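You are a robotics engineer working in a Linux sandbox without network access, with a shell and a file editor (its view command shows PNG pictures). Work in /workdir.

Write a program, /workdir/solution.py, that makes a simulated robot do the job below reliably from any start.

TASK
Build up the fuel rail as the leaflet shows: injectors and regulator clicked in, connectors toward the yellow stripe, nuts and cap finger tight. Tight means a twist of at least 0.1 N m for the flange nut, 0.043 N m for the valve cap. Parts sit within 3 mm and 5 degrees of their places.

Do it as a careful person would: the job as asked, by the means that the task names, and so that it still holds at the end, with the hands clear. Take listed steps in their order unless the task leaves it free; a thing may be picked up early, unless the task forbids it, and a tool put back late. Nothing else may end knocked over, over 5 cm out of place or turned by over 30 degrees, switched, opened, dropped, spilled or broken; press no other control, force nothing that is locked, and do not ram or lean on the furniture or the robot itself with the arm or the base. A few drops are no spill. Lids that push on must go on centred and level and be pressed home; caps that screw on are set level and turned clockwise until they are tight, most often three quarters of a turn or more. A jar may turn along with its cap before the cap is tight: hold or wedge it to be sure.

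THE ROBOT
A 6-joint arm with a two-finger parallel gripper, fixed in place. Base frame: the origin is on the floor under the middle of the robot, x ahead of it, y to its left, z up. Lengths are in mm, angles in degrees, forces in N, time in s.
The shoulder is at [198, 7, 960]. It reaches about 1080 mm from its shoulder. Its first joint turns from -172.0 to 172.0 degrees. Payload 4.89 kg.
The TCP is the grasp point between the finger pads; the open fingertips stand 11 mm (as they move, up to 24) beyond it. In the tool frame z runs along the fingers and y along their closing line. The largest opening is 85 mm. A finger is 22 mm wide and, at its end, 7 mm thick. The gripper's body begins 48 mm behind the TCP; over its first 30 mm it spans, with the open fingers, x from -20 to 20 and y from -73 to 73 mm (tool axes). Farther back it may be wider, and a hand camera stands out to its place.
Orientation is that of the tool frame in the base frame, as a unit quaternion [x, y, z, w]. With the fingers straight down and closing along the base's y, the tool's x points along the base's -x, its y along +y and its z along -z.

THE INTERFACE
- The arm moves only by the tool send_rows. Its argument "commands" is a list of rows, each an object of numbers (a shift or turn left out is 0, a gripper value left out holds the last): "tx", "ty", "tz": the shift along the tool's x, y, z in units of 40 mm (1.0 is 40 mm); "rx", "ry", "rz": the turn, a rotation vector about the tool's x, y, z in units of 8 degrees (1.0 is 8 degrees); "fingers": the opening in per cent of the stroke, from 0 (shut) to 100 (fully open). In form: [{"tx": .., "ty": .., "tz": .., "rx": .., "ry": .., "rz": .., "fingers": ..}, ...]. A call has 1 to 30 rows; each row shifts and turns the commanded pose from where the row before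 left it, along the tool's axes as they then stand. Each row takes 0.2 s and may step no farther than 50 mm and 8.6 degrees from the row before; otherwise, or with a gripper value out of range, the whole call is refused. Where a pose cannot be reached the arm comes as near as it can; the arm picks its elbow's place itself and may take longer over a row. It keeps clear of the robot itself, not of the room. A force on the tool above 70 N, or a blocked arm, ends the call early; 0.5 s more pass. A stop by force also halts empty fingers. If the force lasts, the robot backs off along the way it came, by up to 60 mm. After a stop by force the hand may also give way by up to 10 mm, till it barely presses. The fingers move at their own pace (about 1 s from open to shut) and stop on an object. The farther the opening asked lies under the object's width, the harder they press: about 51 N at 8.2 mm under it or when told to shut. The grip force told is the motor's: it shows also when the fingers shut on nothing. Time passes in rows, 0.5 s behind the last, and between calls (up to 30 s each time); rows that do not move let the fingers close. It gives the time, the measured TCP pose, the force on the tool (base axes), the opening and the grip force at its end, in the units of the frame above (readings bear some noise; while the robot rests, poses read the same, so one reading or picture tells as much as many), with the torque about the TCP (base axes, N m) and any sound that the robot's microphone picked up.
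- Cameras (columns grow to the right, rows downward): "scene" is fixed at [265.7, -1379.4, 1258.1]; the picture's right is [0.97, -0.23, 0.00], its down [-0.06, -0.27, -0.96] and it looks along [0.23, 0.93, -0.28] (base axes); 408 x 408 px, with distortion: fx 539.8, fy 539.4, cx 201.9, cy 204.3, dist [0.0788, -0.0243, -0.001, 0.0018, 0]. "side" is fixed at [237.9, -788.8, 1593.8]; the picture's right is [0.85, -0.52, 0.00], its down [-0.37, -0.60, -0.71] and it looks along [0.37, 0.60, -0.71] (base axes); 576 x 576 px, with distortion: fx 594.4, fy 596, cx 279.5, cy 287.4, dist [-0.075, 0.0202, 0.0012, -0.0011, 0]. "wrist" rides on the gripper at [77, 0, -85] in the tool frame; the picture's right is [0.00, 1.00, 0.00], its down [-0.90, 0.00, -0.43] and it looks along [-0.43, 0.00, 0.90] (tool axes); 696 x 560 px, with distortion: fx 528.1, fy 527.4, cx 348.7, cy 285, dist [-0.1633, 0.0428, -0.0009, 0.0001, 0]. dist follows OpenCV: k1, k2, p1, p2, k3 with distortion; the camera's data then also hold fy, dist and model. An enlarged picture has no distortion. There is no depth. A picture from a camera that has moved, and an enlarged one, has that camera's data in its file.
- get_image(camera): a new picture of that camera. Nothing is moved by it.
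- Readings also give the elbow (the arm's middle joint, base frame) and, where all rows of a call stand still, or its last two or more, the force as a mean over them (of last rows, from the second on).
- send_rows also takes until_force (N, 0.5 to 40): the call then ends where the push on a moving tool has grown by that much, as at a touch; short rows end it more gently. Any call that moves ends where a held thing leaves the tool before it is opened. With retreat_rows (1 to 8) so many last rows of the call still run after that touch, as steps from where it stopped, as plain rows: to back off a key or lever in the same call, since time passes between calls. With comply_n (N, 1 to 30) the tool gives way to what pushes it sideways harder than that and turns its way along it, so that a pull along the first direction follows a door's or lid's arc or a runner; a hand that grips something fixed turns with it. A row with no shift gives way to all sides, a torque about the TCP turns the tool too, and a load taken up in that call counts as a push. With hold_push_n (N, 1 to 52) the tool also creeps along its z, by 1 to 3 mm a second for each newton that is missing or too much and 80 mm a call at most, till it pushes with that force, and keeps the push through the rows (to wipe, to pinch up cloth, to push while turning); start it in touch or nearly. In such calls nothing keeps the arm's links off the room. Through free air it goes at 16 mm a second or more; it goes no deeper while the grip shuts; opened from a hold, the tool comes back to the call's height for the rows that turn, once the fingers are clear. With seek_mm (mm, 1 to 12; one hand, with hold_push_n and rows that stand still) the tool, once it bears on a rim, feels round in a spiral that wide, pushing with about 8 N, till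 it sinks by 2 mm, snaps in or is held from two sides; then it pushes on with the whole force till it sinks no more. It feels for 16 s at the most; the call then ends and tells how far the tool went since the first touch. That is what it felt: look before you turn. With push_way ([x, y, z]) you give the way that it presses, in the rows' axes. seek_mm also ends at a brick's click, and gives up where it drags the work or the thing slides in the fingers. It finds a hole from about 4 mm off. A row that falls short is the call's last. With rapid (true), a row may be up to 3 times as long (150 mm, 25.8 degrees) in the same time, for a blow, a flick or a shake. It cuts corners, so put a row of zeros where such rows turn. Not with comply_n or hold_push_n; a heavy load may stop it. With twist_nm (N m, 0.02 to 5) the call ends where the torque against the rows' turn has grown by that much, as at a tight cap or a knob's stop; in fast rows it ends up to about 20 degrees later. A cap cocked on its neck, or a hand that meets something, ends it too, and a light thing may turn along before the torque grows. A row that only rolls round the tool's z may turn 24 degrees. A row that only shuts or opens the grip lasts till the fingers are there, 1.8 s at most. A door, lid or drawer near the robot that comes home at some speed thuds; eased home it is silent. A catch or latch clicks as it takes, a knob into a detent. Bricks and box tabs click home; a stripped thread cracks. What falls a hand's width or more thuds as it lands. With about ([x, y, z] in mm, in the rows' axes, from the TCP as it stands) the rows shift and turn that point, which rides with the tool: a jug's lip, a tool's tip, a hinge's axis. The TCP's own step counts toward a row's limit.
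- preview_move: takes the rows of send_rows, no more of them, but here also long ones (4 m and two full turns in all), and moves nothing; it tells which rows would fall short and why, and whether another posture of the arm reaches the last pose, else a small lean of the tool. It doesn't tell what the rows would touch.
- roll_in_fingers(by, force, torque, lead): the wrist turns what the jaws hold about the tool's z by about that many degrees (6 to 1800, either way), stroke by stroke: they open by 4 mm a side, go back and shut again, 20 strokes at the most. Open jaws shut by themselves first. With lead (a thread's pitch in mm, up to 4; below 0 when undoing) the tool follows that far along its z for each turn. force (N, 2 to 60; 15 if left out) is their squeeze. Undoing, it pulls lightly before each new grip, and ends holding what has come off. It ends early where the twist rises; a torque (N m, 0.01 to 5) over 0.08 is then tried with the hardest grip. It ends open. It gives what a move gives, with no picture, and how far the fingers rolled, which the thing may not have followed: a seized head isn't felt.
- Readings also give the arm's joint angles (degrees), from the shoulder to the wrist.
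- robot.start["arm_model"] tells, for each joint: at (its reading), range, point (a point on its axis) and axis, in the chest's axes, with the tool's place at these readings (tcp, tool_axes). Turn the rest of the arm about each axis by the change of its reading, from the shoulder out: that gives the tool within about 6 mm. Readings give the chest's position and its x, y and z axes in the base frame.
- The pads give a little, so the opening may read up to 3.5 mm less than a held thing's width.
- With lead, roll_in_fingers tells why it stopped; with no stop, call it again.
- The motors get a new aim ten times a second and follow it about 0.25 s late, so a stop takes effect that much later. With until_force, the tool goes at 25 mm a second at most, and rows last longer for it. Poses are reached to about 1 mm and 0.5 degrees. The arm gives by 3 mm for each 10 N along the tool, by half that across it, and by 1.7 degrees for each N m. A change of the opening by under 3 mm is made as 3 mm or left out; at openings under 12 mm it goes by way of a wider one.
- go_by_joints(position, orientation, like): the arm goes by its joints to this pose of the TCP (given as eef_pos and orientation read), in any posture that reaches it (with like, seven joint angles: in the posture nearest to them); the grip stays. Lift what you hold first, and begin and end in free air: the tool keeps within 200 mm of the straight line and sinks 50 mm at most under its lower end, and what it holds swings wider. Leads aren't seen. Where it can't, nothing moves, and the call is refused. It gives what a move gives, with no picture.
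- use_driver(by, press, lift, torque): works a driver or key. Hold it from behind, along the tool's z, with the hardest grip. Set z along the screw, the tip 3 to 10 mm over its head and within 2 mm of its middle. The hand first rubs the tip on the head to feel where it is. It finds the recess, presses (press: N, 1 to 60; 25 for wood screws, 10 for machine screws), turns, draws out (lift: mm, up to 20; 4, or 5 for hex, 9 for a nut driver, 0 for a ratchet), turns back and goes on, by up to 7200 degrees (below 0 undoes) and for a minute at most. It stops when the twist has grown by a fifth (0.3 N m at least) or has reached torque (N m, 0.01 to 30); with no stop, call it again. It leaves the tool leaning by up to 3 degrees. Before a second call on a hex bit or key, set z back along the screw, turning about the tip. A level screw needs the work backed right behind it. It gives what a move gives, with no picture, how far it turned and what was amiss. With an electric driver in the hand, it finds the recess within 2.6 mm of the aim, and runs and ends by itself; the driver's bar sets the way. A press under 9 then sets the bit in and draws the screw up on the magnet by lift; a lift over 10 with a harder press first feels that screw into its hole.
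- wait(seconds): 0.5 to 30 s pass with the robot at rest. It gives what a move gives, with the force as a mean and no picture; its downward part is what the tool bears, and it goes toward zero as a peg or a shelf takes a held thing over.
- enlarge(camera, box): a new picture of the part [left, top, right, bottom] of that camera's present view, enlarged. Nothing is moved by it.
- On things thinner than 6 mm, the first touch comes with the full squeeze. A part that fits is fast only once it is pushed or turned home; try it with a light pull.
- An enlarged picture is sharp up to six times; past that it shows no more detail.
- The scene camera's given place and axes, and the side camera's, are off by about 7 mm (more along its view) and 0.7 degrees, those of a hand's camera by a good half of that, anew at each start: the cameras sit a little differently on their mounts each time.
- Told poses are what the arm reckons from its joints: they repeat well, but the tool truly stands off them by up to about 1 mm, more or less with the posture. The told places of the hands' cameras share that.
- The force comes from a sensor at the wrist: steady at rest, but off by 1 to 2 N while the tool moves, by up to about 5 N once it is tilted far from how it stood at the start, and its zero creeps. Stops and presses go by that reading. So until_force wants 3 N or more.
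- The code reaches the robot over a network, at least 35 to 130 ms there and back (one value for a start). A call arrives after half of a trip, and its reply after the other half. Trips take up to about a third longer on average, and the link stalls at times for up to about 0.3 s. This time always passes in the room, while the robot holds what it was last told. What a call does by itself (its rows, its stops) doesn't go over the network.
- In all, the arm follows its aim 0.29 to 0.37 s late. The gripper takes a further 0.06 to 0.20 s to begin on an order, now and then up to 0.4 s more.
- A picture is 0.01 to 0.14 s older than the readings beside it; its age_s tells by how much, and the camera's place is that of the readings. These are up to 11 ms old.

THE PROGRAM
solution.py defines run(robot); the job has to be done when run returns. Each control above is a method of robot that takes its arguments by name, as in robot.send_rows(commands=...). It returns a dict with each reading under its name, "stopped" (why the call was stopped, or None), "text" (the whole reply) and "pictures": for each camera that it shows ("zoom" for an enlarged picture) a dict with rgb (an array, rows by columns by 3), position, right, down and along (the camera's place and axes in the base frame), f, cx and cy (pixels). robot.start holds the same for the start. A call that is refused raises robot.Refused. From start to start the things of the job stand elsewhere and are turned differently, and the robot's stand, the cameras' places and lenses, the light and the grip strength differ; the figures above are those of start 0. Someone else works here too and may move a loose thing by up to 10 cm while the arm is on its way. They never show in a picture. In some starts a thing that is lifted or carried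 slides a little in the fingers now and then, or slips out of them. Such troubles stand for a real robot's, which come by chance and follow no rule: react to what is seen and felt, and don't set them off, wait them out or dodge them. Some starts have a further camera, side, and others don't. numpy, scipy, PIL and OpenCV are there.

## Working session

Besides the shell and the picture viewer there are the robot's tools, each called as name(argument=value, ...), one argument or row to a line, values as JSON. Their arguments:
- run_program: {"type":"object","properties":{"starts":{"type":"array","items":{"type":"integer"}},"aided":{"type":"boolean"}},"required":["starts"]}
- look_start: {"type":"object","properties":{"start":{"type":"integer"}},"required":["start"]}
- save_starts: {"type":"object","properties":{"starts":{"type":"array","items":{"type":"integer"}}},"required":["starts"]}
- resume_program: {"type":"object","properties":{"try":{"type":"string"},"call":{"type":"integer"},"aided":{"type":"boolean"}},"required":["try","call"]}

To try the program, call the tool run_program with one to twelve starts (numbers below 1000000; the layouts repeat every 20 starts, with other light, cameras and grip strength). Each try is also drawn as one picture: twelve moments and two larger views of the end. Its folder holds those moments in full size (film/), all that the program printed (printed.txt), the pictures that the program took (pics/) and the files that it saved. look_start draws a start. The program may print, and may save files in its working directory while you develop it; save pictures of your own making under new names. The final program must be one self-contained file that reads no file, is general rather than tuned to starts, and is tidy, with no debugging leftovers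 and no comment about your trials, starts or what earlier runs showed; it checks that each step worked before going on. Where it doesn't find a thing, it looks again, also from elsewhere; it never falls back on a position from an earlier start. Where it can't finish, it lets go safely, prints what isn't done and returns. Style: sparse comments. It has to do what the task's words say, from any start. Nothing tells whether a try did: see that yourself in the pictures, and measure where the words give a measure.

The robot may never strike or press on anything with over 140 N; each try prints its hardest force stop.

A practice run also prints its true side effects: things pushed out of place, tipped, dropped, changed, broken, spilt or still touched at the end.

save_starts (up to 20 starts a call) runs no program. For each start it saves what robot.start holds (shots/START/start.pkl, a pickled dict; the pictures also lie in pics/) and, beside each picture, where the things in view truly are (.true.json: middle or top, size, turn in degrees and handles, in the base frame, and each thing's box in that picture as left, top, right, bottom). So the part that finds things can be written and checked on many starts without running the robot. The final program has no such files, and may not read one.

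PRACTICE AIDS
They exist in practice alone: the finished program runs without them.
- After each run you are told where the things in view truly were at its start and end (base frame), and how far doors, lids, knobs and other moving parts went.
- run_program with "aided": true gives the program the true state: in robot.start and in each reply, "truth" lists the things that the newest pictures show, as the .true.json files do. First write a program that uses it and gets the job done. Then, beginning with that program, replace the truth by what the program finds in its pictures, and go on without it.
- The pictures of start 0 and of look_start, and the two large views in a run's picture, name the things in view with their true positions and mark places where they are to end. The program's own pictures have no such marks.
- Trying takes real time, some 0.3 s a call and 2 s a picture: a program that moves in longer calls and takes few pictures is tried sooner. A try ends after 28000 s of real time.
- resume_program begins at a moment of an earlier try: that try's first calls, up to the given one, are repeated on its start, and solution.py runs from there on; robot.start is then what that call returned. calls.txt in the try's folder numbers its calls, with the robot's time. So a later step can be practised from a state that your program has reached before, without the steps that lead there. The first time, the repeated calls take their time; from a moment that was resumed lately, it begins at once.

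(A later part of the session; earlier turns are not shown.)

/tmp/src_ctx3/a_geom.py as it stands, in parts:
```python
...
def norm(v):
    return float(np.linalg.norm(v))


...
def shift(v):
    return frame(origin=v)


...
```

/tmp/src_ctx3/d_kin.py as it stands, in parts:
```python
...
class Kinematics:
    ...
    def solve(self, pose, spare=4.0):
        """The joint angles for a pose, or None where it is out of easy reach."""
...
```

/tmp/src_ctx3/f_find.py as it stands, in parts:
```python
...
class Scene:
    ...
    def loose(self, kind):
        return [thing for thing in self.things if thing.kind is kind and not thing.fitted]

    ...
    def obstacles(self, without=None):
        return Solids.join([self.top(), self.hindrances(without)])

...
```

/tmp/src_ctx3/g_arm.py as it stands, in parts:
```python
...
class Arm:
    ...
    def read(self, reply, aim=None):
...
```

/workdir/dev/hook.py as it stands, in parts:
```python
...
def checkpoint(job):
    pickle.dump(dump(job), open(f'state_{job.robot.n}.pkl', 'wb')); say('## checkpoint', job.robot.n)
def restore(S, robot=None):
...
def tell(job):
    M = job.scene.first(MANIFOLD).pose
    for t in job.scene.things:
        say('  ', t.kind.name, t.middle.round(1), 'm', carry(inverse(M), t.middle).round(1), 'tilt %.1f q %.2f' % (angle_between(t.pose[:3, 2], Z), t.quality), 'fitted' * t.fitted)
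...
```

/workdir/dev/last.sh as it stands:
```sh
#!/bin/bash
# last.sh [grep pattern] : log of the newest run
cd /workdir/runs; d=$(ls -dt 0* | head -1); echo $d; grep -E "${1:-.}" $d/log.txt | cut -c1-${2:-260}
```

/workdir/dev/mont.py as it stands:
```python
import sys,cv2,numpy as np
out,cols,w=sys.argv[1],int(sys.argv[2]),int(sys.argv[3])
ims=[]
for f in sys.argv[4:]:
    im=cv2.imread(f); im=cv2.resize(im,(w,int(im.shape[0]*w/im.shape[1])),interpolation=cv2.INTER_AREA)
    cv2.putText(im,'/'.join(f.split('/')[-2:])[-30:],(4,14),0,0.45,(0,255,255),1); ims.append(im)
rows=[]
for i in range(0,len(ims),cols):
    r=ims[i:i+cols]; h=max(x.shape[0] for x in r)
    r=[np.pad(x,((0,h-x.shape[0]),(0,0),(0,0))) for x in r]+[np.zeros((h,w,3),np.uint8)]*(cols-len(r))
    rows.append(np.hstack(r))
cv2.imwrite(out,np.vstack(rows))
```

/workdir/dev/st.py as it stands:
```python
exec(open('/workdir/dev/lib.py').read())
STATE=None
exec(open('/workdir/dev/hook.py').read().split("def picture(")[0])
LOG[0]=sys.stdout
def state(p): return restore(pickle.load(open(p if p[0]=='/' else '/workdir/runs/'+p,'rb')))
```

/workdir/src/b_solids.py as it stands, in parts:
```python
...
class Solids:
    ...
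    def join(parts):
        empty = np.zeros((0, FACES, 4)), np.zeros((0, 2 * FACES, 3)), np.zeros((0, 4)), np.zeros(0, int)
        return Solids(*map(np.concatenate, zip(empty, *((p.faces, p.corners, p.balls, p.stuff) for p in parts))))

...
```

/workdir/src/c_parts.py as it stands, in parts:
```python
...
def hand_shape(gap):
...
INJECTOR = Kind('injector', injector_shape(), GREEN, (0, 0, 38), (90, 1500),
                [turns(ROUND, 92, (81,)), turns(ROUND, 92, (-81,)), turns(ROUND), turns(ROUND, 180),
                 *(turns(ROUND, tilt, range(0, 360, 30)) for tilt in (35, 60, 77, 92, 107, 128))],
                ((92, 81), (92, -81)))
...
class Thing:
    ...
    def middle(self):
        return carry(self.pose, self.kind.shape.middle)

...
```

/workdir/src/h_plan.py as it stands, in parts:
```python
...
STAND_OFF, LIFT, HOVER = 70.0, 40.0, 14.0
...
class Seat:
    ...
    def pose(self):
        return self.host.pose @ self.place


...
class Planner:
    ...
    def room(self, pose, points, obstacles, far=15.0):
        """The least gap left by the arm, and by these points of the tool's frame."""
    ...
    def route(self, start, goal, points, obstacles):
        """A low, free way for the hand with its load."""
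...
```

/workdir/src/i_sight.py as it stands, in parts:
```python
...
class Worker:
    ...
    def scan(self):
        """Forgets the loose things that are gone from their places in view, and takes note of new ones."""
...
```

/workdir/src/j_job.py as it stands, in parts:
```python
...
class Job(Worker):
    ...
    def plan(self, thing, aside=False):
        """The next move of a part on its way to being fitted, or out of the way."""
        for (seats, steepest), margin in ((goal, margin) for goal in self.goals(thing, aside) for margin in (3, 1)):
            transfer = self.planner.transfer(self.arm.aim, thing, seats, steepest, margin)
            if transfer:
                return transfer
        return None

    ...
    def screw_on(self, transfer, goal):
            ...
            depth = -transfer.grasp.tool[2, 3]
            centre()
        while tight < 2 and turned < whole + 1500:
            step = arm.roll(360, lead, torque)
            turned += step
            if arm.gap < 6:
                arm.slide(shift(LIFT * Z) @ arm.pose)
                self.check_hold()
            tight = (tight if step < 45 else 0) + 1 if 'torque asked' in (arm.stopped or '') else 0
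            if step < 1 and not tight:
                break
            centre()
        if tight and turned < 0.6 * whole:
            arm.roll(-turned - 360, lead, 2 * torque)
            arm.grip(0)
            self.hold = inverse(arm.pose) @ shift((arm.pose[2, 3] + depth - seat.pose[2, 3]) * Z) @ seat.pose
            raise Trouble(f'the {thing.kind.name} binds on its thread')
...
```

View /workdir/runs/018_start0/film.png

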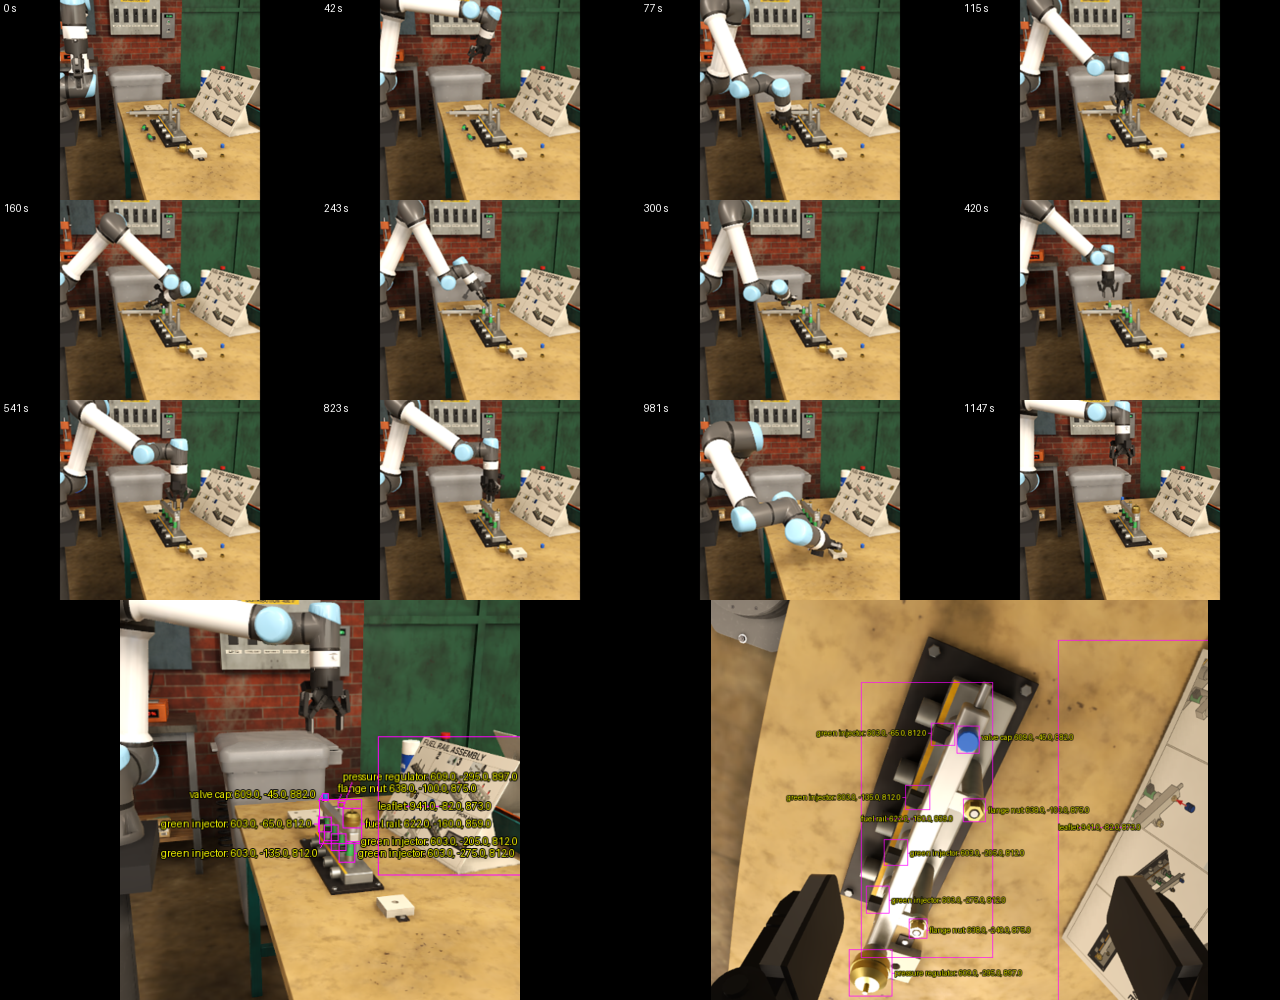

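```bash
cd /workdir && dev/last.sh '^  (plan|hold|host|verify|left|above|scan|locate)|^#!|push|heard|roll|Error|Trouble|^Trace' 175 | tail -n +1 | sed 's/ \+/ /g' | awk 'NR>50' | head -130
```

```text
 plan injector w 14.1 at [ 5.96 22.25 9.06] leans 33 39 open 19.1 23.1 manifold [ 392.7 -126.24 12.03] 5.8s
 locate 112 injector q 0.72 moved [ 0.66 -0.41 -0.03] [-0.1 -0.07 -0.33] foot 739.3 tilt 92.3 5.0s
 plan injector w 14.1 at [ 5.96 22.25 9.06] leans 33 39 open 23.1 23.1 manifold [ 392.7 -126.24 12.03] 6.0s
 hold 119 q 0.70 shift [ 1.68 1.04 -1.5 ] foot [ 1.55 0.87 -1.64] turn [-0.94 -0.06 0.94]
 above [-1.24 0.48 2.07] lean 38.8
 left [-0.74 0.38 -1.13]
 plan injector w 33.4 at [ 4.43 17.48 51.22] leans 32 60 open 47.4 47.4 injector block [-25. 30. 8.8] 0.2s
 plan injector w 33.4 at [ 4.43 17.48 51.22] leans 32 60 open 47.4 47.4 injector block [-25. 30. 8.8] 0.2s
 locate 129 injector q 0.73 moved [-1.1 -0.65 -1.19] [0.39 0.55 2.21] foot 739.3 tilt 92.5 3.6s
 plan injector w 33.4 at [ 3.74 21.86 44.54] leans 33 60 open 47.4 47.4 injector block [-25. 30. 8.8] 0.4s
 hold 137 q 0.67 shift [ 0.49 0.8 -1.17] foot [ 0.6 0.89 -1.02] turn [ 0.99 0.08 -0.71]
 host 138 injector block q 0.91 [-0.11 -0.33 0.2 -0. 0. 0.01] z 739.66
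 above [-1.55 0.32 17.01] lean 60.0
 left [-0.35 -0.88 -0.09]
 plan injector w 33.4 at [ 7.2 -0. 53.94] leans 0 0 open 47.4 47.4 manifold [-35. 0. 38.8] 0.2s
 plan injector w 33.4 at [ 7.2 -0. 53.94] leans 0 0 open 47.4 47.4 manifold [-35. 0. 38.8] 0.2s
 locate 146 injector q 0.62 moved [-0.64 -1.5 0.07] [-0. -0. 1.4] foot 748.5 tilt 0.0 0.2s
 plan injector w 33.4 at [ 7.2 -0. 53.94] leans 0 0 open 47.4 47.4 manifold [-35. 0. 38.8] 0.2s
 hold 152 q 0.56 shift [ 0.09 -0.63 -0.09] foot [ 0.18 -0.68 -0.09] turn [ 0.07 -0.08 -1.12]
 host 153 manifold q 0.75 [ 0.02 0.08 0.17 -0. -0. -0.03] z 740.21
 above [ 0.89 0.33 16.52] lean 0.4
 left [-0.01 0.43 1.02]
158 333.0 rows commands=10 hold_push_n=28 -> [602.8, -135.1, 832.2] F [-6.9, 3.4, 29.0] gap 33.6 51.0 | heard: snap
 verify 164 injector q 0.73 [-0.02 0.31 -0.59 0.18 -0.03 -0.36]
 plan injector w 33.4 at [ 4.32 18.21 41. ] leans 3 2 open 47.4 47.4 manifold [ 266.06 -121.62 12.03] 2.0s
 plan injector w 33.4 at [ 4.32 18.21 41. ] leans 3 2 open 47.4 47.4 manifold [ 266.06 -121.62 12.03] 2.0s
 locate 166 injector q 0.83 moved [ 0.01 -0.46 2.04] [-0.14 -0.15 -7.64] foot 739.3 tilt 91.8 3.1s
 plan injector w 33.4 at [ 4.32 18.21 41. ] leans 6 2 open 47.4 47.4 manifold [ 266.06 -121.62 12.03] 2.6s
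 locate 168 injector q 0.81 moved [ 0.07 -0.01 -1.73] [ 0.39 0.21 10.33] foot 739.3 tilt 92.2 3.0s
 plan injector w 33.4 at [ 4.32 18.21 41. ] leans 5 2 open 47.4 47.4 manifold [ 266.06 -121.62 12.03] 2.3s
 hold 175 q 0.69 shift [-0.06 -0.65 -0.4 ] foot [-0.03 -0.51 -0.15] turn [-0.29 -0.37 0.24]
 above [1.22 0.29 1.72] lean 2.5
 left [ 0.52 -0.31 -0.08]
 plan injector w 33.4 at [ 4.43 17.48 51.22] leans 32 60 open 47.4 47.4 injector block [-25. 30. 8.8] 0.2s
 plan injector w 33.4 at [ 4.43 17.48 51.22] leans 32 60 open 47.4 47.4 injector block [-25. 30. 8.8] 0.2s
 locate 183 injector q 0.82 moved [ 0.44 -0.32 -0.24] [ 0.21 0.26 -2.16] foot 739.3 tilt 92.2 3.1s
 plan injector w 33.4 at [ 4.17 19.16 45.27] leans 32 60 open 47.4 47.4 injector block [-25. 30. 8.8] 0.4s
 hold 190 q 0.70 shift [ 0.06 -0.31 1.43] foot [-0.03 -0.37 1.57] turn [-1.73 0.11 -1.05]
 host 191 injector block q 0.64 [-0.45 0.01 -0.04 -0. 0. 0.27] z 739.62
 above [ 0.32 -0.03 16.03] lean 60.1
 left [0.42 0.17 0.03]
 plan injector w 33.4 at [ 7.2 0. 53.94] leans 0 0 open 47.4 47.4 manifold [105. 0. 38.8] 0.2s
 plan injector w 33.4 at [ 7.2 0. 53.94] leans 0 0 open 47.4 47.4 manifold [105. 0. 38.8] 0.2s
 locate 199 injector q 0.68 moved [ 0.21 -0.92 -0.24] [-0. -0. 2.93] foot 748.2 tilt 0.0 0.2s
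 plan injector w 33.4 at [ 7.2 0. 53.94] leans 0 0 open 47.4 47.4 manifold [105. 0. 38.8] 0.2s
 hold 205 q 0.71 shift [-0.48 0.32 0.33] foot [-0.2 0.31 0.32] turn [0.03 0.2 1.34]
 host 206 manifold q 0.79 [ 0.11 -0.28 -0.57 -0. -0. 0.03] z 739.64
 above [ 0.33 0.24 15.91] lean 0.3
 left [-0.07 0.24 1.31]
211 439.2 rows commands=10 hold_push_n=28 -> [603.2, -276.2, 833.8] F [-4.6, 4.0, 27.3] gap 33.1 50.9 | 
 verify 217 injector q 0.74 [ 0.33 -0.01 0.9 -0.02 0.05 0.95]
221 452.9 rows commands=14 hold_push_n=52 -> [610.8, -275.3, 870.2] F [-7.4, 7.5, 50.6] gap 0.0 40.5 | heard: snap
 plan rail w 22 at [-0. 0. 38.76] leans 0 0 open 36 36 manifold [ 0. 0. 95.3] 0.1s
 plan rail w 22 at [-0. 0. 38.76] leans 0 0 open 36 36 manifold [ 0. 0. 95.3] 0.0s
 locate 228 rail q 0.68 moved [-43.87 27.84 0. ] [0. 0. 0.82] foot 739.3 tilt 0.0 1.4s
 plan rail w 22 at [-0. 0. 41.76] leans 0 0 open 27 36 manifold [ 0. 0. 95.3] 0.1s
 locate 231 rail q 0.68 moved [ 1.17 -0.47 0. ] [0. 0. 0.] foot 739.3 tilt 0.0 1.5s
 plan rail w 22 at [-0. 0. 41.76] leans 0 0 open 27 36 manifold [ 0. 0. 95.3] 0.1s
 hold 237 q 0.58 shift [-0.38 -0.36 0.25] foot [-0.47 -0.25 0.27] turn [-0. 0.12 -0.62]
 host 238 manifold q 0.81 [ 0.39 -0.02 0.28 0. -0. -0.03] z 739.92
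 above [-0.84 0.09 17.35] lean 0.3
 left [ 0.26 0.49 -0.05]
243 487.9 rows commands=8 hold_push_n=20 -> [610.3, -168.8, 875.8] F [-6.2, 2.5, 18.0] gap 22.1 50.6 | 
 verify 248 rail q 0.41 [ 0.32 -0.08 -0.84 0.33 -0.46 -0.28]
 plan flange nut w 13 at [ 0. 0. 27.49] leans 0 0 open 27 27 manifold [ 70. 28. 129.8] 0.1s
 plan flange nut w 13 at [ 0. 0. 27.49] leans 0 0 open 27 27 manifold [ 70. 28. 129.8] 0.1s
 locate 251 flange nut q 0.81 moved [0.72 0.7 0. ] [ 0. 0. -0.25] foot 739.3 tilt 0.0 1.0s
 plan flange nut w 13 at [ 0. 0. 27.49] leans 0 0 open 27 27 manifold [ 70. 28. 129.8] 0.1s
 hold 257 q 0.78 shift [ 0.43 0.5 -0.21] foot [ 0.35 0.5 -0.21] turn [-0.06 -0.85 -0.24]
 host 258 manifold q 0.65 [-0.2 0.1 0.01 0. -0. 0.07] z 739.93
 above [ 0.23 0.11 13.07] lean 0.7
 left [ 0.13 -0.39 7.37]
263 540.6 roll_in_fingers by=360 force=20 torque=0.2 lead=1.25 -> [637.7, -240.3, 903.4] F [0.3, -0.1, -0.2] gap 19.9 0.1 | fingers rolled: 360.0 strokes: 3
265 570.1 roll_in_fingers by=360 force=20 torque=0.2 lead=1.25 -> [637.9, -240.3, 902.3] F [0.2, -0.2, 0.1] gap 19.9 0.0 | fingers rolled: 360.0 strokes: 3
267 599.9 roll_in_fingers by=360 force=20 torque=0.2 lead=1.25 -> [638.3, -240.0, 901.4] F [0.3, -0.2, 0.1] gap 19.9 0.0 | fingers rolled: 360.0 strokes: 3
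269 629.1 roll_in_fingers by=360 force=20 torque=0.2 lead=1.25 -> [638.5, -240.1, 899.9] F [0.4, -0.5, 0.0] gap 19.9 0.1 | fingers rolled: 360.0 strokes: 3
271 658.5 roll_in_fingers by=360 force=20 torque=0.2 lead=1.25 -> [638.2, -239.9, 898.6] F [0.4, -0.4, -0.1] gap 19.9 0.1 | fingers rolled: 360.0 strokes: 3
273 687.4 roll_in_fingers by=360 force=20 torque=0.2 lead=1.25 -> [637.9, -240.4, 897.6] F [0.3, -0.3, -0.3] gap 19.9 0.0 | fingers rolled: 360.0 strokes: 3
275 700.6 roll_in_fingers by=360 force=20 torque=0.2 lead=1.25 -> [638.0, -240.6, 897.4] F [0.3, -0.2, 0.3] gap 19.9 0.1 STOP | fingers rolled: 1.0 strokes: 2 stopped: the twi
277 714.4 roll_in_fingers by=360 force=20 torque=0.2 lead=1.25 -> [637.9, -240.6, 897.4] F [0.5, -0.1, -0.2] gap 19.9 0.0 STOP | fingers rolled: 1.0 strokes: 2 stopped: the tw
 verify 281 flange nut q 0.89 [ -0.17 0.03 0.5 -0.4 0.17 -17.71]
 plan flange nut w 13 at [ 0. -0. 27.49] leans 0 0 open 27 27 manifold [-70. 28. 129.8] 0.1s
 plan flange nut w 13 at [ 0. -0. 27.49] leans 0 0 open 27 27 manifold [-70. 28. 129.8] 0.1s
 locate 283 flange nut q 0.89 moved [0.28 0.87 0. ] [ 0. 0. -0.7] foot 739.3 tilt 0.0 0.8s
 plan flange nut w 13 at [ 0. -0. 27.49] leans 0 0 open 27 27 manifold [-70. 28. 129.8] 0.1s
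 hold 289 q 0.54 shift [-0.88 -0.22 -0.32] foot [-0.94 -0.21 -0.33] turn [-0.09 -0.62 0.1 ]
 host 290 manifold q 0.72 [-0.42 0.03 0.06 0. -0. -0.11] z 739.99
 above [-0. 0.53 12.52] lean 0.5
 left [-0.2 -0.07 7.52]
295 765.3 roll_in_fingers by=360 force=20 torque=0.2 lead=1.25 -> [637.8, -100.2, 903.3] F [0.1, -0.4, 0.2] gap 19.9 0.1 | fingers rolled: 360.0 strokes: 3
297 794.5 roll_in_fingers by=360 force=20 torque=0.2 lead=1.25 -> [638.1, -100.0, 902.7] F [0.3, -0.4, 0.0] gap 19.9 0.0 | fingers rolled: 360.0 strokes: 3
299 823.4 roll_in_fingers by=360 force=20 torque=0.2 lead=1.25 -> [638.2, -100.1, 900.8] F [0.6, -0.6, 0.1] gap 19.9 0.1 | fingers rolled: 360.0 strokes: 3
301 852.9 roll_in_fingers by=360 force=20 torque=0.2 lead=1.25 -> [637.6, -100.7, 899.8] F [0.6, -0.5, 0.1] gap 19.9 0.0 | fingers rolled: 360.0 strokes: 3
303 882.1 roll_in_fingers by=360 force=20 torque=0.2 lead=1.25 -> [638.1, -100.0, 898.3] F [0.1, -0.6, -0.1] gap 19.9 0.0 | fingers rolled: 360.0 strokes: 3
305 911.6 roll_in_fingers by=360 force=20 torque=0.2 lead=1.25 -> [638.5, -99.7, 896.6] F [0.2, -0.6, 0.3] gap 19.9 0.0 | fingers rolled: 360.0 strokes: 3
307 932.3 roll_in_fingers by=360 force=20 torque=0.2 lead=1.25 -> [637.9, -100.1, 897.7] F [0.2, -0.4, 0.3] gap 19.9 0.0 STOP | fingers rolled: 1.0 strokes: 2 stopped: the twi
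309 945.7 roll_in_fingers by=360 force=20 torque=0.2 lead=1.25 -> [638.0, -100.1, 897.7] F [0.1, -0.4, 0.3] gap 19.9 0.1 STOP | fingers rolled: 1.0 strokes: 2 stopped: the twi
 verify 313 flange nut q 0.86 [ 0.04 -0.33 0.31 -0.18 -0.22 -12.87]
 plan regulator w 37 at [-13.47 0. 32.78] leans 27 60 open 51 51 regulator block [0. 0. 7.7] 0.4s
 plan regulator w 37 at [-13.47 0. 32.78] leans 27 60 open 51 51 regulator block [0. 0. 7.7] 0.3s
 locate 317 regulator q 0.61 moved [-0.34 1.7 0.05] [ 0.06 -0.28 -0. ] foot 739.3 tilt 86.3 1.5s
 plan regulator w 37 at [-13.47 0. 32.78] leans 26 60 open 51 51 regulator block [0. 0. 7.7] 0.3s
 hold 323 q 0.62 shift [ 0.18 0.37 -1.2 ] foot [ 0.14 0.59 -1.26] turn [-0.25 -0.16 -0.43]
 host 324 regulator block q 0.93 [ 1.63 -0.29 0.04 0. -0. 0.1 ] z 739.38
 above [-0.79 -0.37 13.07] lean 60.0
 left [0.51 0.13 0.97]
 plan regulator w 37 at [ 0. 0. 37.56] leans 0 0 open 51 51 rail [125. 0. 35.8] 0.1s
 plan regulator w 37 at [ 0. 0. 37.56] leans 0 0 open 51 51 rail [125. 0. 35.8] 0.1s
 locate 332 regulator q 0.71 moved [ 0.3 -0.04 1.34] [-0. -0. 0.] foot 748.4 tilt 0.0 0.1s
 plan regulator w 37 at [ 0. 0. 37.56] leans 0 0 open 51 51 rail [125. 0. 35.8] 0.1s
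 hold 338 q 0.60 shift [0.26 0.25 0.29] foot [0.04 0.21 0.29] turn [ 0.09 -0.51 0. ]
 host 339 rail q 0.71 [-0.28 -1.2 0.12 -0. -0. 0.16] z 835.34
 above [-0.17 0.41 13.17] lean 0.6
 left [-0.17 0.21 2.47]
344 1003.5 rows commands=10 hold_push_n=28 -> [609.2, -295.1, 910.3] F [-3.6, 3.1, 26.8] gap 35.5 50.5 | heard: snap
 verify 350 regulator q 0.60 [ 0.18 0.03 1.41 -0.25 0.26 -0. ]
 plan valve cap w 15.7 at [-0. 0. 28.46] leans 0 0 open 29.7 29.7 rail [-125. 0. 37.4] 0.1s
 plan valve cap w 15.7 at [-0. 0. 28.46] leans 0 0 open 29.7 29.7 rail [-125. 0. 37.4] 0.1s
 locate 354 valve cap q 0.64 moved [0.34 0.59 0. ] [0. 0. 0.] foot 739.3 tilt 0.0 0.4s
 plan valve cap w 15.7 at [-0. 0. 28.46] leans 0 0 open 29.7 29.7 rail [-125. 0. 37.4] 0.1s
 hold 360 q 0.55 shift [-0.57 0.55 -0.34] foot [-0.64 0.56 -0.34] turn [-0.07 -0.5 -0. ]
 host 361 rail q 0.64 [ 0.15 0.6 0.2 -0. 0. -0.51] z 835.54
 above [ 0.47 0.24 11.64] lean 0.4
 left [-0.13 -0.16 3.54]
366 1059.5 roll_in_fingers by=360 force=20 torque=0.08 lead=1.5 -> [609.1, -45.2, 903.1] F [0.5, -0.6, -0.1] gap 24.7 0.0 | fingers rolled: 360.0 strokes: 4
368 1089.9 roll_in_fingers by=360 force=20 torque=0.08 lead=1.5 -> [609.7, -45.4, 903.3] F [0.8, -0.3, 0.2] gap 24.7 0.1 | fingers rolled: 360.0 strokes: 4
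370 1126.9 roll_in_fingers by=360 force=20 torque=0.08 lead=1.5 -> [609.2, -44.8, 902.0] F [0.3, -0.8, 0.2] gap 24.7 0.0 STOP | fingers rolled: 311.0 strokes: 5 stopped: the t
372 1140.1 roll_in_fingers by=360 force=20 torque=0.08 lead=1.5 -> [609.7, -46.2, 902.1] F [0.6, -0.9, 0.2] gap 24.7 0.0 STOP | fingers rolled: 1.0 strokes: 2 stopped: the twi
 verify 376 valve cap q 0.85 [-0.27 0.03 0.73 -0.31 -0.02 0. ]
```

```bash
cd /workdir && cat > dev/sum.py <<'Q'
"""sum.py RUN.. : one short line for each move of a run"""
import sys,re,glob
import numpy as np
def vec(s): return np.array(s.replace(',',' ').split(),float)
for d in [d for a in sys.argv[1:] for d in sorted(glob.glob(f'/workdir/runs/{a}*'),key=lambda p:__import__('os').path.getmtime(p))]:
    print('==',d.split('/')[-1]); line='survey'; plan=''; rolled=0
    def flush():
        global line,plan,rolled
        print(line.replace('PLAN',plan)+(f' rolled {rolled:.0f}' if rolled else '')); plan=''; rolled=0
    for l in open(d+'/log.txt'):
        w=l.split(); V=[v for v in re.findall(r'\[([-0-9.e+, ]+)\]',l)]
        if not w: continue
        if l.startswith('## checkpoint'): flush(); line=f'{w[2]} PLAN'
        elif l.startswith('#!'): line+=' !!'+' '.join(w[1:])
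        elif w[0]=='plan':
            m=re.match(r'\s+plan (.*) w ([\d.]+) at .* leans (\d+) (\d+) open \S+ \S+ (.*) \[',l)
            if m: plan=f'{m[1].split()[-1][:3]} w{float(m[2]):.0f} {m[3]}/{m[4]}>'+('bench' if m[5]=='manifold' and vec(V[-1])[2]<30 else m[5].split()[-1][:4])
            else: line+=' noplan'
        elif w[0]=='locate':
            q=float(w[w.index('q')+1]); e=np.linalg.norm(vec(V[0])); t=np.linalg.norm(vec(V[1]))
            if q<.5 or e>3.5 or t>8: line+=f' loc{w[1]}(q{q} {e:.0f}mm {t:.0f}d)'
        elif w[0]=='hold':
            q=float(w[3]); e=np.linalg.norm(vec(V[0])); t=np.linalg.norm(vec(V[2]))
            if q<.48 or e>2.5 or t>3: line+=f' hold{w[1]}(q{q} {vec(V[0]).round().astype(int)} {vec(V[2]).round().astype(int)})'
        elif w[0]=='host':
            q=float(w[w.index('q')+1]); e=np.abs(vec(V[0])).max()
            if q<.45 or e>2: line+=f' host{w[1]}(q{q} {e:.1f})'
        elif w[0]=='left': v=vec(V[0]); line+=f' left{np.hypot(*v[:2]):.1f}/{v[2]:.1f}'
        elif w[0]=='verify':
            q=float(w[w.index('q')+1]); v=vec(V[0]) if V else None
            line+=f' ver(q{q}'+(f' z{v[2]:.1f}'+(f' r{v[5]:.0f}' if 'injector' in l else '') if V else ' NO')+')'
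        elif w[0]=='scan': line+=' scan('+' '.join(f'{a.split()[-1][:3]}{b[1:]}' for a,b in re.findall(r"\('([a-z ]+)', (?:np.float\d+\()?([\d.]+)",l))+('' if 'gone []' in l else ' -'+l.split('gone ')[1].split(']')[0])+')'
        elif w[0].isdigit():
            if 'seek_mm' in l: line+=' SEEK'
            elif 'hold_push_n=52' in l: line+=' press'
            elif 'hold_push_n=12' in l or 'hold_push_n=6' in l: line+=' PUSH'
            if 'heard' in l: line+=' '+l.split('heard: ')[1].split('stopped')[0].strip().replace('snap','*')
            if 'fingers rolled' in l: rolled+=float(l.split('fingers rolled: ')[1].split()[0])
            if 'STOP' in l and not any(k in l for k in ('touch','torque asked','seek_mm')): line+=f' STOP{w[0]}:'+l.split('|')[1].strip()[:70]
        elif l.startswith('Traceback'): line+=' CRASH'
    flush()
Q
python3 dev/sum.py 018
```

```text
== 018_start0
survey scan(blo.97 reg.71 inj.73 cap.78 nut.8 nut.77) scan(rai.65 inj.8 inj.82) scan(blo.97 rai.72 inj.82) scan()
26 inj w33 32/60>bloc loc29(q0.81 4mm 12d) left0.8/-0.1
43 inj w33 0/0>mani left0.7/1.2 * ver(q0.73 z0.5 r1)
63 inj w33 32/60>bloc left0.2/0.1
79 inj w33 0/0>mani PUSH left0.6/1.0 ver(q0.76 z1.0 r1) press *
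107 inj w14 33/39>bench left0.8/-1.1
126 inj w33 33/60>bloc left0.9/-0.1
144 inj w33 0/0>mani left0.4/1.0 * ver(q0.73 z-0.6 r-0)
164 inj w33 5/2>bench loc168(q0.81 2mm 10d) left0.6/-0.1
181 inj w33 32/60>bloc left0.5/0.0
197 inj w33 0/0>mani left0.2/1.3 ver(q0.74 z0.9 r1) press *
225 rai w22 0/0>mani loc228(q0.68 52mm 1d) left0.6/-0.1 ver(q0.41 z-0.8)
248 nut w13 0/0>mani left0.4/7.4 ver(q0.89 z0.5) rolled 2162
281 nut w13 0/0>mani left0.2/7.5 ver(q0.86 z0.3) rolled 2162
313 reg w37 26/60>bloc left0.5/1.0
330 reg w37 0/0>rail left0.3/2.5 * ver(q0.6 z1.4)
350 cap w16 0/0>rail left0.2/3.5 ver(q0.85 z0.7) rolled 1032
```

run_program(
  starts=[2,5,6],
)

```text
start 2: the program ran to its end; ended at 1137 s after 368 calls; force stops 0; side effects: none; picture: runs/019_start2/film.png
truly, at the start (base frame, mm): fuel rail middle [395.0, 161.0, 763.0], turned 106.0 degrees; green injector middle [654.0, 153.0, 749.0], turned 169.0 degrees; green injector middle [644.0, -26.0, 753.0], turned 8.0 degrees; green injector middle [695.0, 251.0, 749.0], turned 29.0 degrees; green injector middle [567.0, 117.0, 749.0], turned -156.0 degrees; flange nut middle [475.0, -349.0, 745.0], turned -14.0 degrees; flange nut middle [778.0, -371.0, 745.0], turned 159.0 degrees; pressure regulator middle [688.0, -283.0, 758.0], turned -7.0 degrees; valve cap middle [706.0, -531.0, 748.0], turned 4.0 degrees
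truly, at the end (base frame, mm): fuel rail middle [572.0, -110.0, 859.0], turned -90.0 degrees; green injector middle [553.0, -85.0, 812.0], turned -94.0 degrees; green injector middle [553.0, -15.0, 812.0], turned -89.0 degrees; green injector middle [553.0, -225.0, 812.0], turned -89.0 degrees; green injector middle [553.0, -155.0, 812.0], turned -88.0 degrees; flange nut middle [588.0, -190.0, 875.0], turned -16.0 degrees; flange nut middle [588.0, -50.0, 875.0], turned 166.0 degrees; pressure regulator middle [559.0, -245.0, 897.0], turned -91.0 degrees; valve cap middle [559.0, 5.0, 882.0], turned 50.0 degrees; leaflet middle [894.0, -118.0, 873.0], turned -78.0 degrees
The fuel rail is built up.
robot time 1137.4 calls 368

start 5: the program ran to its end; ended at 1042 s after 347 calls; force stops 0; side effects: none; picture: runs/019_start5/film.png
truly, at the start (base frame, mm): fuel rail middle [439.0, 28.0, 763.0], turned -115.0 degrees; green injector middle [660.0, 352.0, 749.0], turned -10.0 degrees; green injector middle [671.0, 131.0, 749.0], turned 136.0 degrees; green injector middle [584.0, 57.0, 755.0], turned 90.0 degrees; green injector middle [632.0, 265.0, 749.0], turned 127.0 degrees; flange nut middle [533.0, -357.0, 745.0], turned 1.0 degrees; flange nut middle [712.0, -212.0, 745.0], turned -172.0 degrees; pressure regulator middle [694.0, -117.0, 758.0], turned -27.0 degrees; valve cap middle [508.0, -483.0, 748.0], turned -134.0 degrees; leaflet middle [864.0, -230.0, 873.0], turned -84.0 degrees
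truly, at the end (base frame, mm): fuel rail middle [572.0, -110.0, 859.0], turned -90.0 degrees; green injector middle [553.0, -225.0, 812.0], turned -91.0 degrees; green injector middle [553.0, -85.0, 812.0], turned -89.0 degrees; green injector middle [553.0, -155.0, 812.0], turned -89.0 degrees; green injector middle [553.0, -15.0, 812.0], turned -91.0 degrees; flange nut middle [588.0, -50.0, 875.0], turned 18.0 degrees; flange nut middle [588.0, -190.0, 875.0], turned 163.0 degrees; pressure regulator middle [559.0, -245.0, 897.0], turned -40.0 degrees; valve cap middle [559.0, 5.0, 882.0], turned -80.0 degrees
Setback: the regulator is not where it was.
The fuel rail is built up.
robot time 1042.3 calls 347

start 6: the program ran to its end; ended at 131 s after 41 calls; force stops 0; side effects: none; picture: runs/019_start6/film.png
truly, at the start (base frame, mm): fuel rail middle [594.0, 272.0, 763.0], turned -1.0 degrees; green injector middle [692.0, 194.0, 749.0], turned -42.0 degrees; green injector middle [527.0, -94.0, 749.0], turned 153.0 degrees; green injector middle [625.0, 9.0, 756.0], turned 108.0 degrees; green injector middle [544.0, 22.0, 753.0], turned 137.0 degrees; flange nut middle [475.0, -177.0, 745.0], turned -69.0 degrees; flange nut middle [597.0, -520.0, 745.0], turned -46.0 degrees; pressure regulator middle [686.0, -325.0, 761.0], turned 9.0 degrees; valve cap middle [468.0, -491.0, 748.0], turned -179.0 degrees
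truly, at the end (base frame, mm): fuel rail middle [594.0, 272.0, 763.0], turned -1.0 degrees; green injector middle [692.0, 194.0, 749.0], turned -42.0 degrees; green injector middle [527.0, -94.0, 749.0], turned 153.0 degrees; green injector middle [725.0, 71.0, 749.0], turned -160.0 degrees; green injector middle [544.0, 22.0, 753.0], turned 137.0 degrees; flange nut middle [475.0, -177.0, 745.0], turned -69.0 degrees; flange nut middle [597.0, -520.0, 745.0], turned -46.0 degrees; pressure regulator middle [686.0, -325.0, 761.0], turned 9.0 degrees; valve cap middle [468.0, -491.0, 748.0], turned -179.0 degrees; silicone can middle [1020.0, 350.0, 847.0], turned -111.0 degrees
Setback: there is no free way for the arm.
Setback: there is no free way for the arm.
Setback: there is no free way for the arm.
Setback: there is no free way for the arm.
Setback: there is no free way for the arm.
Setback: there is no free way for the arm.
Setback: there is no free way for the arm.
Setback: there is no free way for the arm.
Setback: there is no free way for the arm.
Stopped: there is no free way for the arm.
Not fitted: 4 x injector, 1 x rail, 2 x flange nut, 1 x regulator, 1 x valve cap
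robot time 130.8 calls 41
```

```bash
cd /workdir && python3 dev/sum.py 019; tail -30 runs/019_start6/log.txt | cut -c1-200 | head -14
```

```text
== 019_start6
survey scan(blo.0 reg.71 cap.81 nut.84) scan(inj.8 inj.76 inj.8 nut.87) scan(blo.84 rai.57 inj.87)
24 inj w33 50/60>bloc loc27(q0.71 4mm 2d) !!Trouble there is no free way for the arm
32 inj w33 48/60>bloc !!Trouble there is no free way for the arm
39 inj w33 48/60>bloc !!Trouble there is no free way for the arm
39 inj w33 48/60>bloc !!Trouble there is no free way for the arm
39 inj w33 48/60>bloc !!Trouble there is no free way for the arm
39 inj w33 48/60>bloc !!Trouble there is no free way for the arm
39 inj w33 48/60>bloc !!Trouble there is no free way for the arm
39 inj w33 48/60>bloc !!Trouble there is no free way for the arm
39 inj w33 48/60>bloc !!Trouble there is no free way for the arm
== 019_start5
survey scan(blo.0 cap.89 nut.81 nut.71) scan(rai.59 reg.62 inj.77 inj.77) scan(blo.99 inj.81 inj.73)
24 inj w14 35/60>bloc loc27(q0.51 4mm 3d) hold35(q0.43 [1 0 0] [1 2 0]) left0.5/-0.6
42 inj w33 0/0>mani left0.1/0.7 ver(q0.74 z1.3 r-1) press *
71 inj w14 31/60>bloc left0.7/0.4
88 inj w33 0/0>mani left0.5/0.7 ver(q0.73 z1.5 r0) press *
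118 inj w33 32/60>bloc left0.4/0.0
134 inj w33 0/0>mani left0.3/0.9 * ver(q0.73 z0.8 r0)
153 inj w33 32/60>bloc left0.2/-0.4
168 inj w33 0/0>mani left0.4/0.6 * ver(q0.73 z-0.3 r-1)
187 rai w22 0/0>mani loc190(q0.44 1mm 0d) left0.4/1.6 ver(q0.52 z0.4)
207 nut w13 0/0>mani left0.1/8.0 ver(q0.85 z0.7) rolled 2169
240 nut w13 0/0>mani left0.3/8.0 ver(q0.84 z0.6) rolled 2162
272 reg w37 33/60>bloc loc275(q0.0 0mm 0d) !!Trouble the regulator is not where it was
275 reg w37 34/60>bloc scan(reg.66) left0.2/-0.1
293 reg w37 0/0>rail left0.0/2.4 ver(q0.64 z1.6) press *
320 cap w16 0/0>rail left0.0/4.0 ver(q0.47 z-0.3) rolled 1043
== 019_start2
survey scan(blo.99 reg.67 cap.79 nut.76 nut.67) scan(rai.28 inj.78 inj.82) scan(blo.99 inj.77 inj.74)
24 inj w33 32/60>bloc left0.6/0.2
40 inj w33 0/0>mani left0.3/0.6 ver(q0.71 z0.1 r-3) press *
67 inj w33 2/13>bench loc71(q0.85 12mm 67d) left1.1/0.3
89 inj w33 32/60>bloc left0.5/-0.0
105 inj w33 0/0>mani left0.4/0.9 * ver(q0.74 z0.8 r1)
124 inj w33 33/60>bloc left0.7/-0.0
139 inj w33 0/0>mani left0.4/1.1 * ver(q0.75 z0.2 r2)
158 inj w33 5/2>bench left0.2/0.2
176 inj w33 32/60>bloc left0.6/-0.0
192 inj w33 0/0>mani left0.4/1.2 * ver(q0.75 z0.3 r1)
211 rai w22 0/0>mani left0.3/0.3 ver(q0.5 z-0.2)
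232 nut w13 0/0>mani left0.3/7.8 ver(q0.85 z0.6) rolled 2162
265 nut w13 0/0>mani left0.1/7.5 ver(q0.85 z0.5) rolled 2162
297 reg w37 33/60>bloc left0.8/1.1
313 reg w37 0/0>rail left0.6/2.4 ver(q0.54 z2.6) press *
341 cap w16 0/0>rail left0.3/3.2 ver(q0.82 z0.9) rolled 1052
  plan injector w 33.4 at [ 9.7  15.77 50.22] leans 48 60 open 47.4 47.4 injector block [-25.  -30.    8.8] 0.2s
  plan injector w 33.4 at [ 9.7  15.77 50.22] leans 48 60 open 47.4 47.4 injector block [-25.  -30.    8.8] 0.2s
#! Trouble there is no free way for the arm
## checkpoint 39
  plan injector w 14.1 at [-6.21 23.17  1.  ] leans 3 6 open 23.1 28.1 manifold [-332.7  -103.76   12.03] 7.7s
  plan injector w 33.4 at [ 9.7  15.77 50.22] leans 48 60 open 47.4 47.4 injector block [-25.  -30.    8.8] 0.2s
  plan injector w 33.4 at [ 9.7  15.77 50.22] leans 48 60 open 47.4 47.4 injector block [-25.  -30.    8.8] 0.2s
#! Trouble there is no free way for the arm
## checkpoint 39
  plan injector w 14.1 at [-6.21 23.17  1.  ] leans 3 6 open 23.1 28.1 manifold [-332.7  -103.76   12.03] 7.8s
  plan injector w 33.4 at [ 9.7  15.77 50.22] leans 48 60 open 47.4 47.4 injector block [-25.  -30.    8.8] 0.2s
  plan injector w 33.4 at [ 9.7  15.77 50.22] leans 48 60 open 47.4 47.4 injector block [-25.  -30.    8.8] 0.2s
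#! Trouble there is no free way for the arm
## checkpoint 39
```

```bash
cd /workdir && nproc; sed -n '/checkpoint 24/,/checkpoint 39/p' runs/019_start6/log.txt | cut -c1-190; sed -n '/checkpoint 40/,/checkpoint 67/p' runs/019_start2/log.txt | cut -c1-170
```

```text
2
## checkpoint 24
  plan injector w 14.1 at [-6.21 23.17  1.  ] leans 3 6 open 23.1 28.1 manifold [-333.94  113.38   12.03] 8.3s
  plan injector w 33.4 at [ 7.2  22.13 44.54] leans 48 60 open 47.4 47.4 injector block [-25.  -30.    8.8] 0.4s
  plan injector w 33.4 at [ 7.2  22.13 44.54] leans 48 60 open 47.4 47.4 injector block [-25.  -30.    8.8] 0.3s
25 56.8 rows commands=[47.4] -> [648.0, 179.0, 1169.1] F [-0.2, -0.1, 0.9] gap 47.2 0.1  | 
26 61.0 rows commands=17 -> [586.2, 68.4, 820.4] F [1.2, -1.1, -0.3] gap 47.2 0.1  | 
  locate 27 injector q 0.71 moved [ 1.72 -3.25 -0.11] [ 0.15 -0.02 -1.89] foot 738.2 tilt 107.5 6.2s
  plan injector w 33.4 at [ 3.74 21.86 44.54] leans 50 60 open 47.4 47.4 injector block [-25.  -30.    8.8] 0.4s
28 68.8 rows commands=2 -> [595.8, 72.0, 817.4] F [0.3, -0.6, -0.5] gap 47.2 0.0  | 
29 70.0 rows commands=3 -> [602.0, 58.0, 803.7] F [0.7, -0.5, -0.3] gap 47.2 0.1  | 
30 72.9 rows commands=4 until_force=8 -> [618.9, 23.6, 772.0] F [0.8, -1.2, -0.4] gap 47.2 0.0  | 
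31 74.4 rows commands=[0.0] -> [618.9, 23.8, 772.0] F [0.6, -0.7, -0.3] gap 33.5 38.3  | 
32 75.7 rows commands=3 -> [618.9, 23.4, 811.9] F [0.3, -0.7, -0.6] gap 33.5 38.9  | 
#! Trouble there is no free way for the arm
## checkpoint 32
33 78.8 rows commands=4 until_force=30 -> [619.3, 23.5, 851.3] F [0.6, -0.8, -1.1] gap 33.5 38.7  | 
34 81.1 rows commands=5 -> [721.1, 88.9, 797.4] F [0.6, -0.9, -0.5] gap 33.5 38.7  | 
35 83.1 rows commands=4 until_force=5 -> [721.5, 89.0, 773.1] F [-2.7, -0.1, 6.6] gap 33.8 39.3 STOP | stopped in row 3: touch
36 84.7 wait seconds=1.0 -> [721.6, 89.1, 773.1] F [0.7, -1.8, 0.5] gap 33.8 39.0  | 
37 85.8 rows commands=[43.5] -> [721.5, 89.0, 773.2] F [0.6, -1.0, -0.5] gap 43.2 0.0  | 
38 87.5 rows commands=5 -> [698.0, 136.9, 818.2] F [1.0, -0.6, -0.1] gap 43.2 0.0  | 
  plan injector w 14.1 at [-6.21 23.17  1.  ] leans 3 6 open 23.1 28.1 manifold [-332.7  -103.76   12.03] 8.1s
  plan injector w 33.4 at [ 9.7  15.77 50.22] leans 48 60 open 47.4 47.4 injector block [-25.  -30.    8.8] 0.2s
  plan injector w 33.4 at [ 9.7  15.77 50.22] leans 48 60 open 47.4 47.4 injector block [-25.  -30.    8.8] 0.2s
39 97.0 rows commands=[47.4] -> [697.9, 137.0, 818.2] F [0.7, -0.9, 0.0] gap 47.2 0.0  | 
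#! Trouble there is no free way for the arm
## checkpoint 39
## checkpoint 40
  plan injector w 33.4 at [ 7.2  -0.   53.94] leans 0 0 open 47.4 47.4 manifold [-35.    0.   38.8] 0.2s
  plan injector w 33.4 at [ 7.2  -0.   53.94] leans 0 0 open 47.4 47.4 manifold [-35.    0.   38.8] 0.2s
41 82.2 rows commands=10 -> [536.9, 216.4, 872.5] F [0.1, -0.4, -0.7] gap 47.1 0.0  | 
  locate 42 injector q 0.65 moved [0.53 0.31 0.14] [0.   0.   1.23] foot 748.1 tilt 0.0 5.4s
  plan injector w 33.4 at [ 7.2  -0.   53.94] leans 0 0 open 47.4 47.4 manifold [-35.    0.   38.8] 0.2s
43 89.0 rows commands=2 -> [536.9, 216.4, 851.9] F [-0.4, -0.6, 0.3] gap 47.1 0.1  | 
44 91.8 rows commands=4 until_force=8 -> [537.0, 216.4, 802.0] F [-0.6, -0.3, -0.4] gap 47.1 0.0  | 
45 93.3 rows commands=[0.0] -> [537.0, 216.4, 802.2] F [-0.5, -0.5, 0.4] gap 34.1 46.8  | 
46 94.8 rows commands=4 -> [536.6, 216.5, 854.7] F [-0.2, 0.3, -1.9] gap 34.1 46.9  | 
47 101.7 rows commands=30 -> [552.1, -85.2, 858.3] F [-0.5, -0.4, -1.2] gap 34.1 46.2  | 
  hold 48 q 0.61 shift [-0.07  0.14  0.41] foot [ 0.18 -0.09  0.45] turn [ 0.32 -0.02 -2.32]
  host 49 manifold q 0.77 [-0.26  0.53  0.6  -0.   -0.    0.01] z 739.70
50 103.4 rows commands=2 -> [553.2, -85.1, 856.2] F [-0.4, -0.1, -0.7] gap 34.1 47.2  | 
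51 104.7 rows commands=3 -> [552.9, -85.0, 848.9] F [-0.1, 1.1, -0.5] gap 34.1 46.9  | 
  above [-0.36 -0.47 15.86] lean 0.4
52 106.3 rows commands=2 until_force=8 -> [553.2, -84.1, 833.6] F [-0.2, -0.4, -0.4] gap 34.1 47.0 STOP | stopped in row 2: touch
53 107.9 wait seconds=1.0 -> [553.2, -84.2, 833.6] F [-0.3, -0.2, 0.1] gap 34.1 46.4  | 
  left [-0.06  0.33  0.56]
54 110.6 rows commands=10 hold_push_n=28 -> [553.6, -84.6, 833.1] F [-4.1, 2.4, 26.6] gap 34.1 46.7  | 
55 111.7 rows commands=2 -> [553.7, -84.7, 833.5] F [-1.2, 0.3, 10.4] gap 34.1 46.2  | 
56 112.8 rows commands=2 -> [553.7, -84.1, 833.4] F [-0.2, -1.3, 2.8] gap 34.1 46.8  | 
57 114.5 rows commands=[47.4] -> [553.7, -84.2, 833.4] F [-0.3, -0.6, -1.4] gap 47.1 0.0  | 
58 116.2 rows commands=5 -> [553.6, -84.1, 902.5] F [-1.0, 0.1, -1.2] gap 47.1 0.1  | 
  verify 59 injector q 0.71 [-0.02  0.02  0.09  0.03 -0.   -2.82]
60 118.1 rows commands=[0.0] -> [553.6, -84.1, 902.4] F [-1.2, 0.2, -0.8] gap 0.0 35.0  | 
61 119.2 rows commands=2 -> [560.1, -84.8, 885.6] F [-0.3, -0.4, -0.1] gap 0.0 35.5  | 
62 120.8 rows commands=2 until_force=8 -> [560.9, -84.8, 871.8] F [-0.7, -0.3, 1.0] gap 0.0 36.4 STOP | stopped in row 2: touch
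63 124.3 rows commands=14 hold_push_n=52 -> [560.8, -85.2, 870.3] F [-12.0, 5.5, 52.9] gap 0.0 36.9  | heard: snap
64 125.4 rows commands=2 -> [562.1, -85.5, 870.6] F [-1.8, -1.3, 15.2] gap 0.0 36.9  | 
65 126.5 rows commands=2 -> [562.0, -85.5, 870.7] F [0.3, -2.5, 5.5] gap 0.0 35.3  | 
66 127.5 rows commands=2 -> [561.0, -85.4, 870.5] F [0.3, -0.4, 0.3] gap 0.0 35.8  | 
67 128.8 rows commands=3 -> [560.0, -84.9, 899.3] F [-0.3, 0.3, -1.4] gap 0.0 35.6  | 
## checkpoint 67
```

```bash
cd /workdir && python3 dev/mont.py /tmp/a.png 3 560 runs/019_start2/o_042_loc.jpg runs/019_start2/o_048_hold.jpg runs/019_start2/o_059_ver.jpg; cat > dev/t_route.py <<'Q'
exec(open('/workdir/dev/st.py').read())
import time
job=state('019_start6/state_39.pkl'); sc=job.scene; P=job.planner; tell(job)
print('base',P.kinematics.base, 'joints',P.kinematics.solve(job.arm.aim))
th=[t for t in sc.loose(INJECTOR) if t.seen_from>1e5][0] if 0 else min(sc.loose(INJECTOR),key=lambda t:norm(t.middle[:2]-[544,22]))
for th in sc.loose(INJECTOR):
    t=job.plan(th)
    if not t: continue
    g=th.pose@t.grasp.tool@shift(-STAND_OFF*Z); pts=hand_shape(47).points
    print(th.middle,P.kinematics.solve(g),P.room(g,pts,sc.obstacles()),P.room(job.arm.aim,pts,sc.obstacles()), 'seat',P.kinematics.solve(t.seat.pose@t.grasp.tool))
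    try: print(len(P.route(job.arm.aim,g,pts,sc.obstacles())))
    except Trouble as e: print(e)
Q
python3 dev/t_route.py
```

```text
   manifold [ 609.7 -169.4  808.2] m [ 0.  0. 70.] tilt 0.0 q 0.68 
   leaflet [ 886.  -286.   869.7] m [117.  276.1 131.5] tilt 0.0 q 0.66 
   regulator block [ 659.8 -439.7  747.1] m [270.3  49.6   8.9] tilt 0.0 q 1.00 
   regulator [ 685.5 -325.   759.9] m [155.7  75.5  21.7] tilt 67.1 q 0.71 
   valve cap [ 467.2 -491.   746.2] m [ 321.3 -143.     8. ] tilt 0.0 q 0.81 
   flange nut [ 596.7 -519.8  743.4] m [350.4 -13.6   5.2] tilt 0.0 q 0.84 
   injector [552.6  18.5 758.1] m [-188.   -56.8   19.9] tilt 104.6 q 0.80 
   injector [729.3  72.  755.4] m [-241.2  120.1   17.1] tilt 107.5 q 0.76 
   injector [527.5 -93.5 748.1] m [-76.1 -82.1   9.9] tilt 91.7 q 0.80 
   flange nut [ 475.9 -176.9  743.4] m [   7.2 -133.8    5.2] tilt 0.0 q 0.87 
   injector block [609.8 194.7 749.3] m [-364.1    0.8   11. ] tilt 0.0 q 0.84 
   rail [593.5 272.7 761.1] m [-442.2  -15.4   22.9] tilt 0.0 q 0.57 
   injector [691.4 193.3 748.7] m [-362.6   82.4   10.5] tilt 90.8 q 0.87 
base [ 60.   0. 960.] joints [ 16.38  42.98 100.7  154.83 138.88  55.72]
[552.6   18.45 758.1 ] [ 13.92  26.96 124.51 152.12 134.62  89.66] 15.0 15.0 seat [ 27.27  43.   116.17 164.05 149.88 -95.64]
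5
[729.35  71.98 755.38] [  12.36   41.08  114.26  186.96  127.55 -132.04] 15.0 15.0 seat [ 11.86  51.41 127.4  237.12 107.87  10.73]
there is no free way for the arm
[527.49 -93.53 748.11] [ -6.33  19.67 132.17 161.41 121.73  89.9 ] 15.0 15.0 seat [-17.51  36.06 131.7  163.24  30.1   84.78]
8
[691.42 193.26 748.71] [  8.4   33.29  93.28 129.21  90.53 -60.44] 15.0 15.0 seat [  4.62  21.44 132.28 159.8   91.76 -55.47]
19
```

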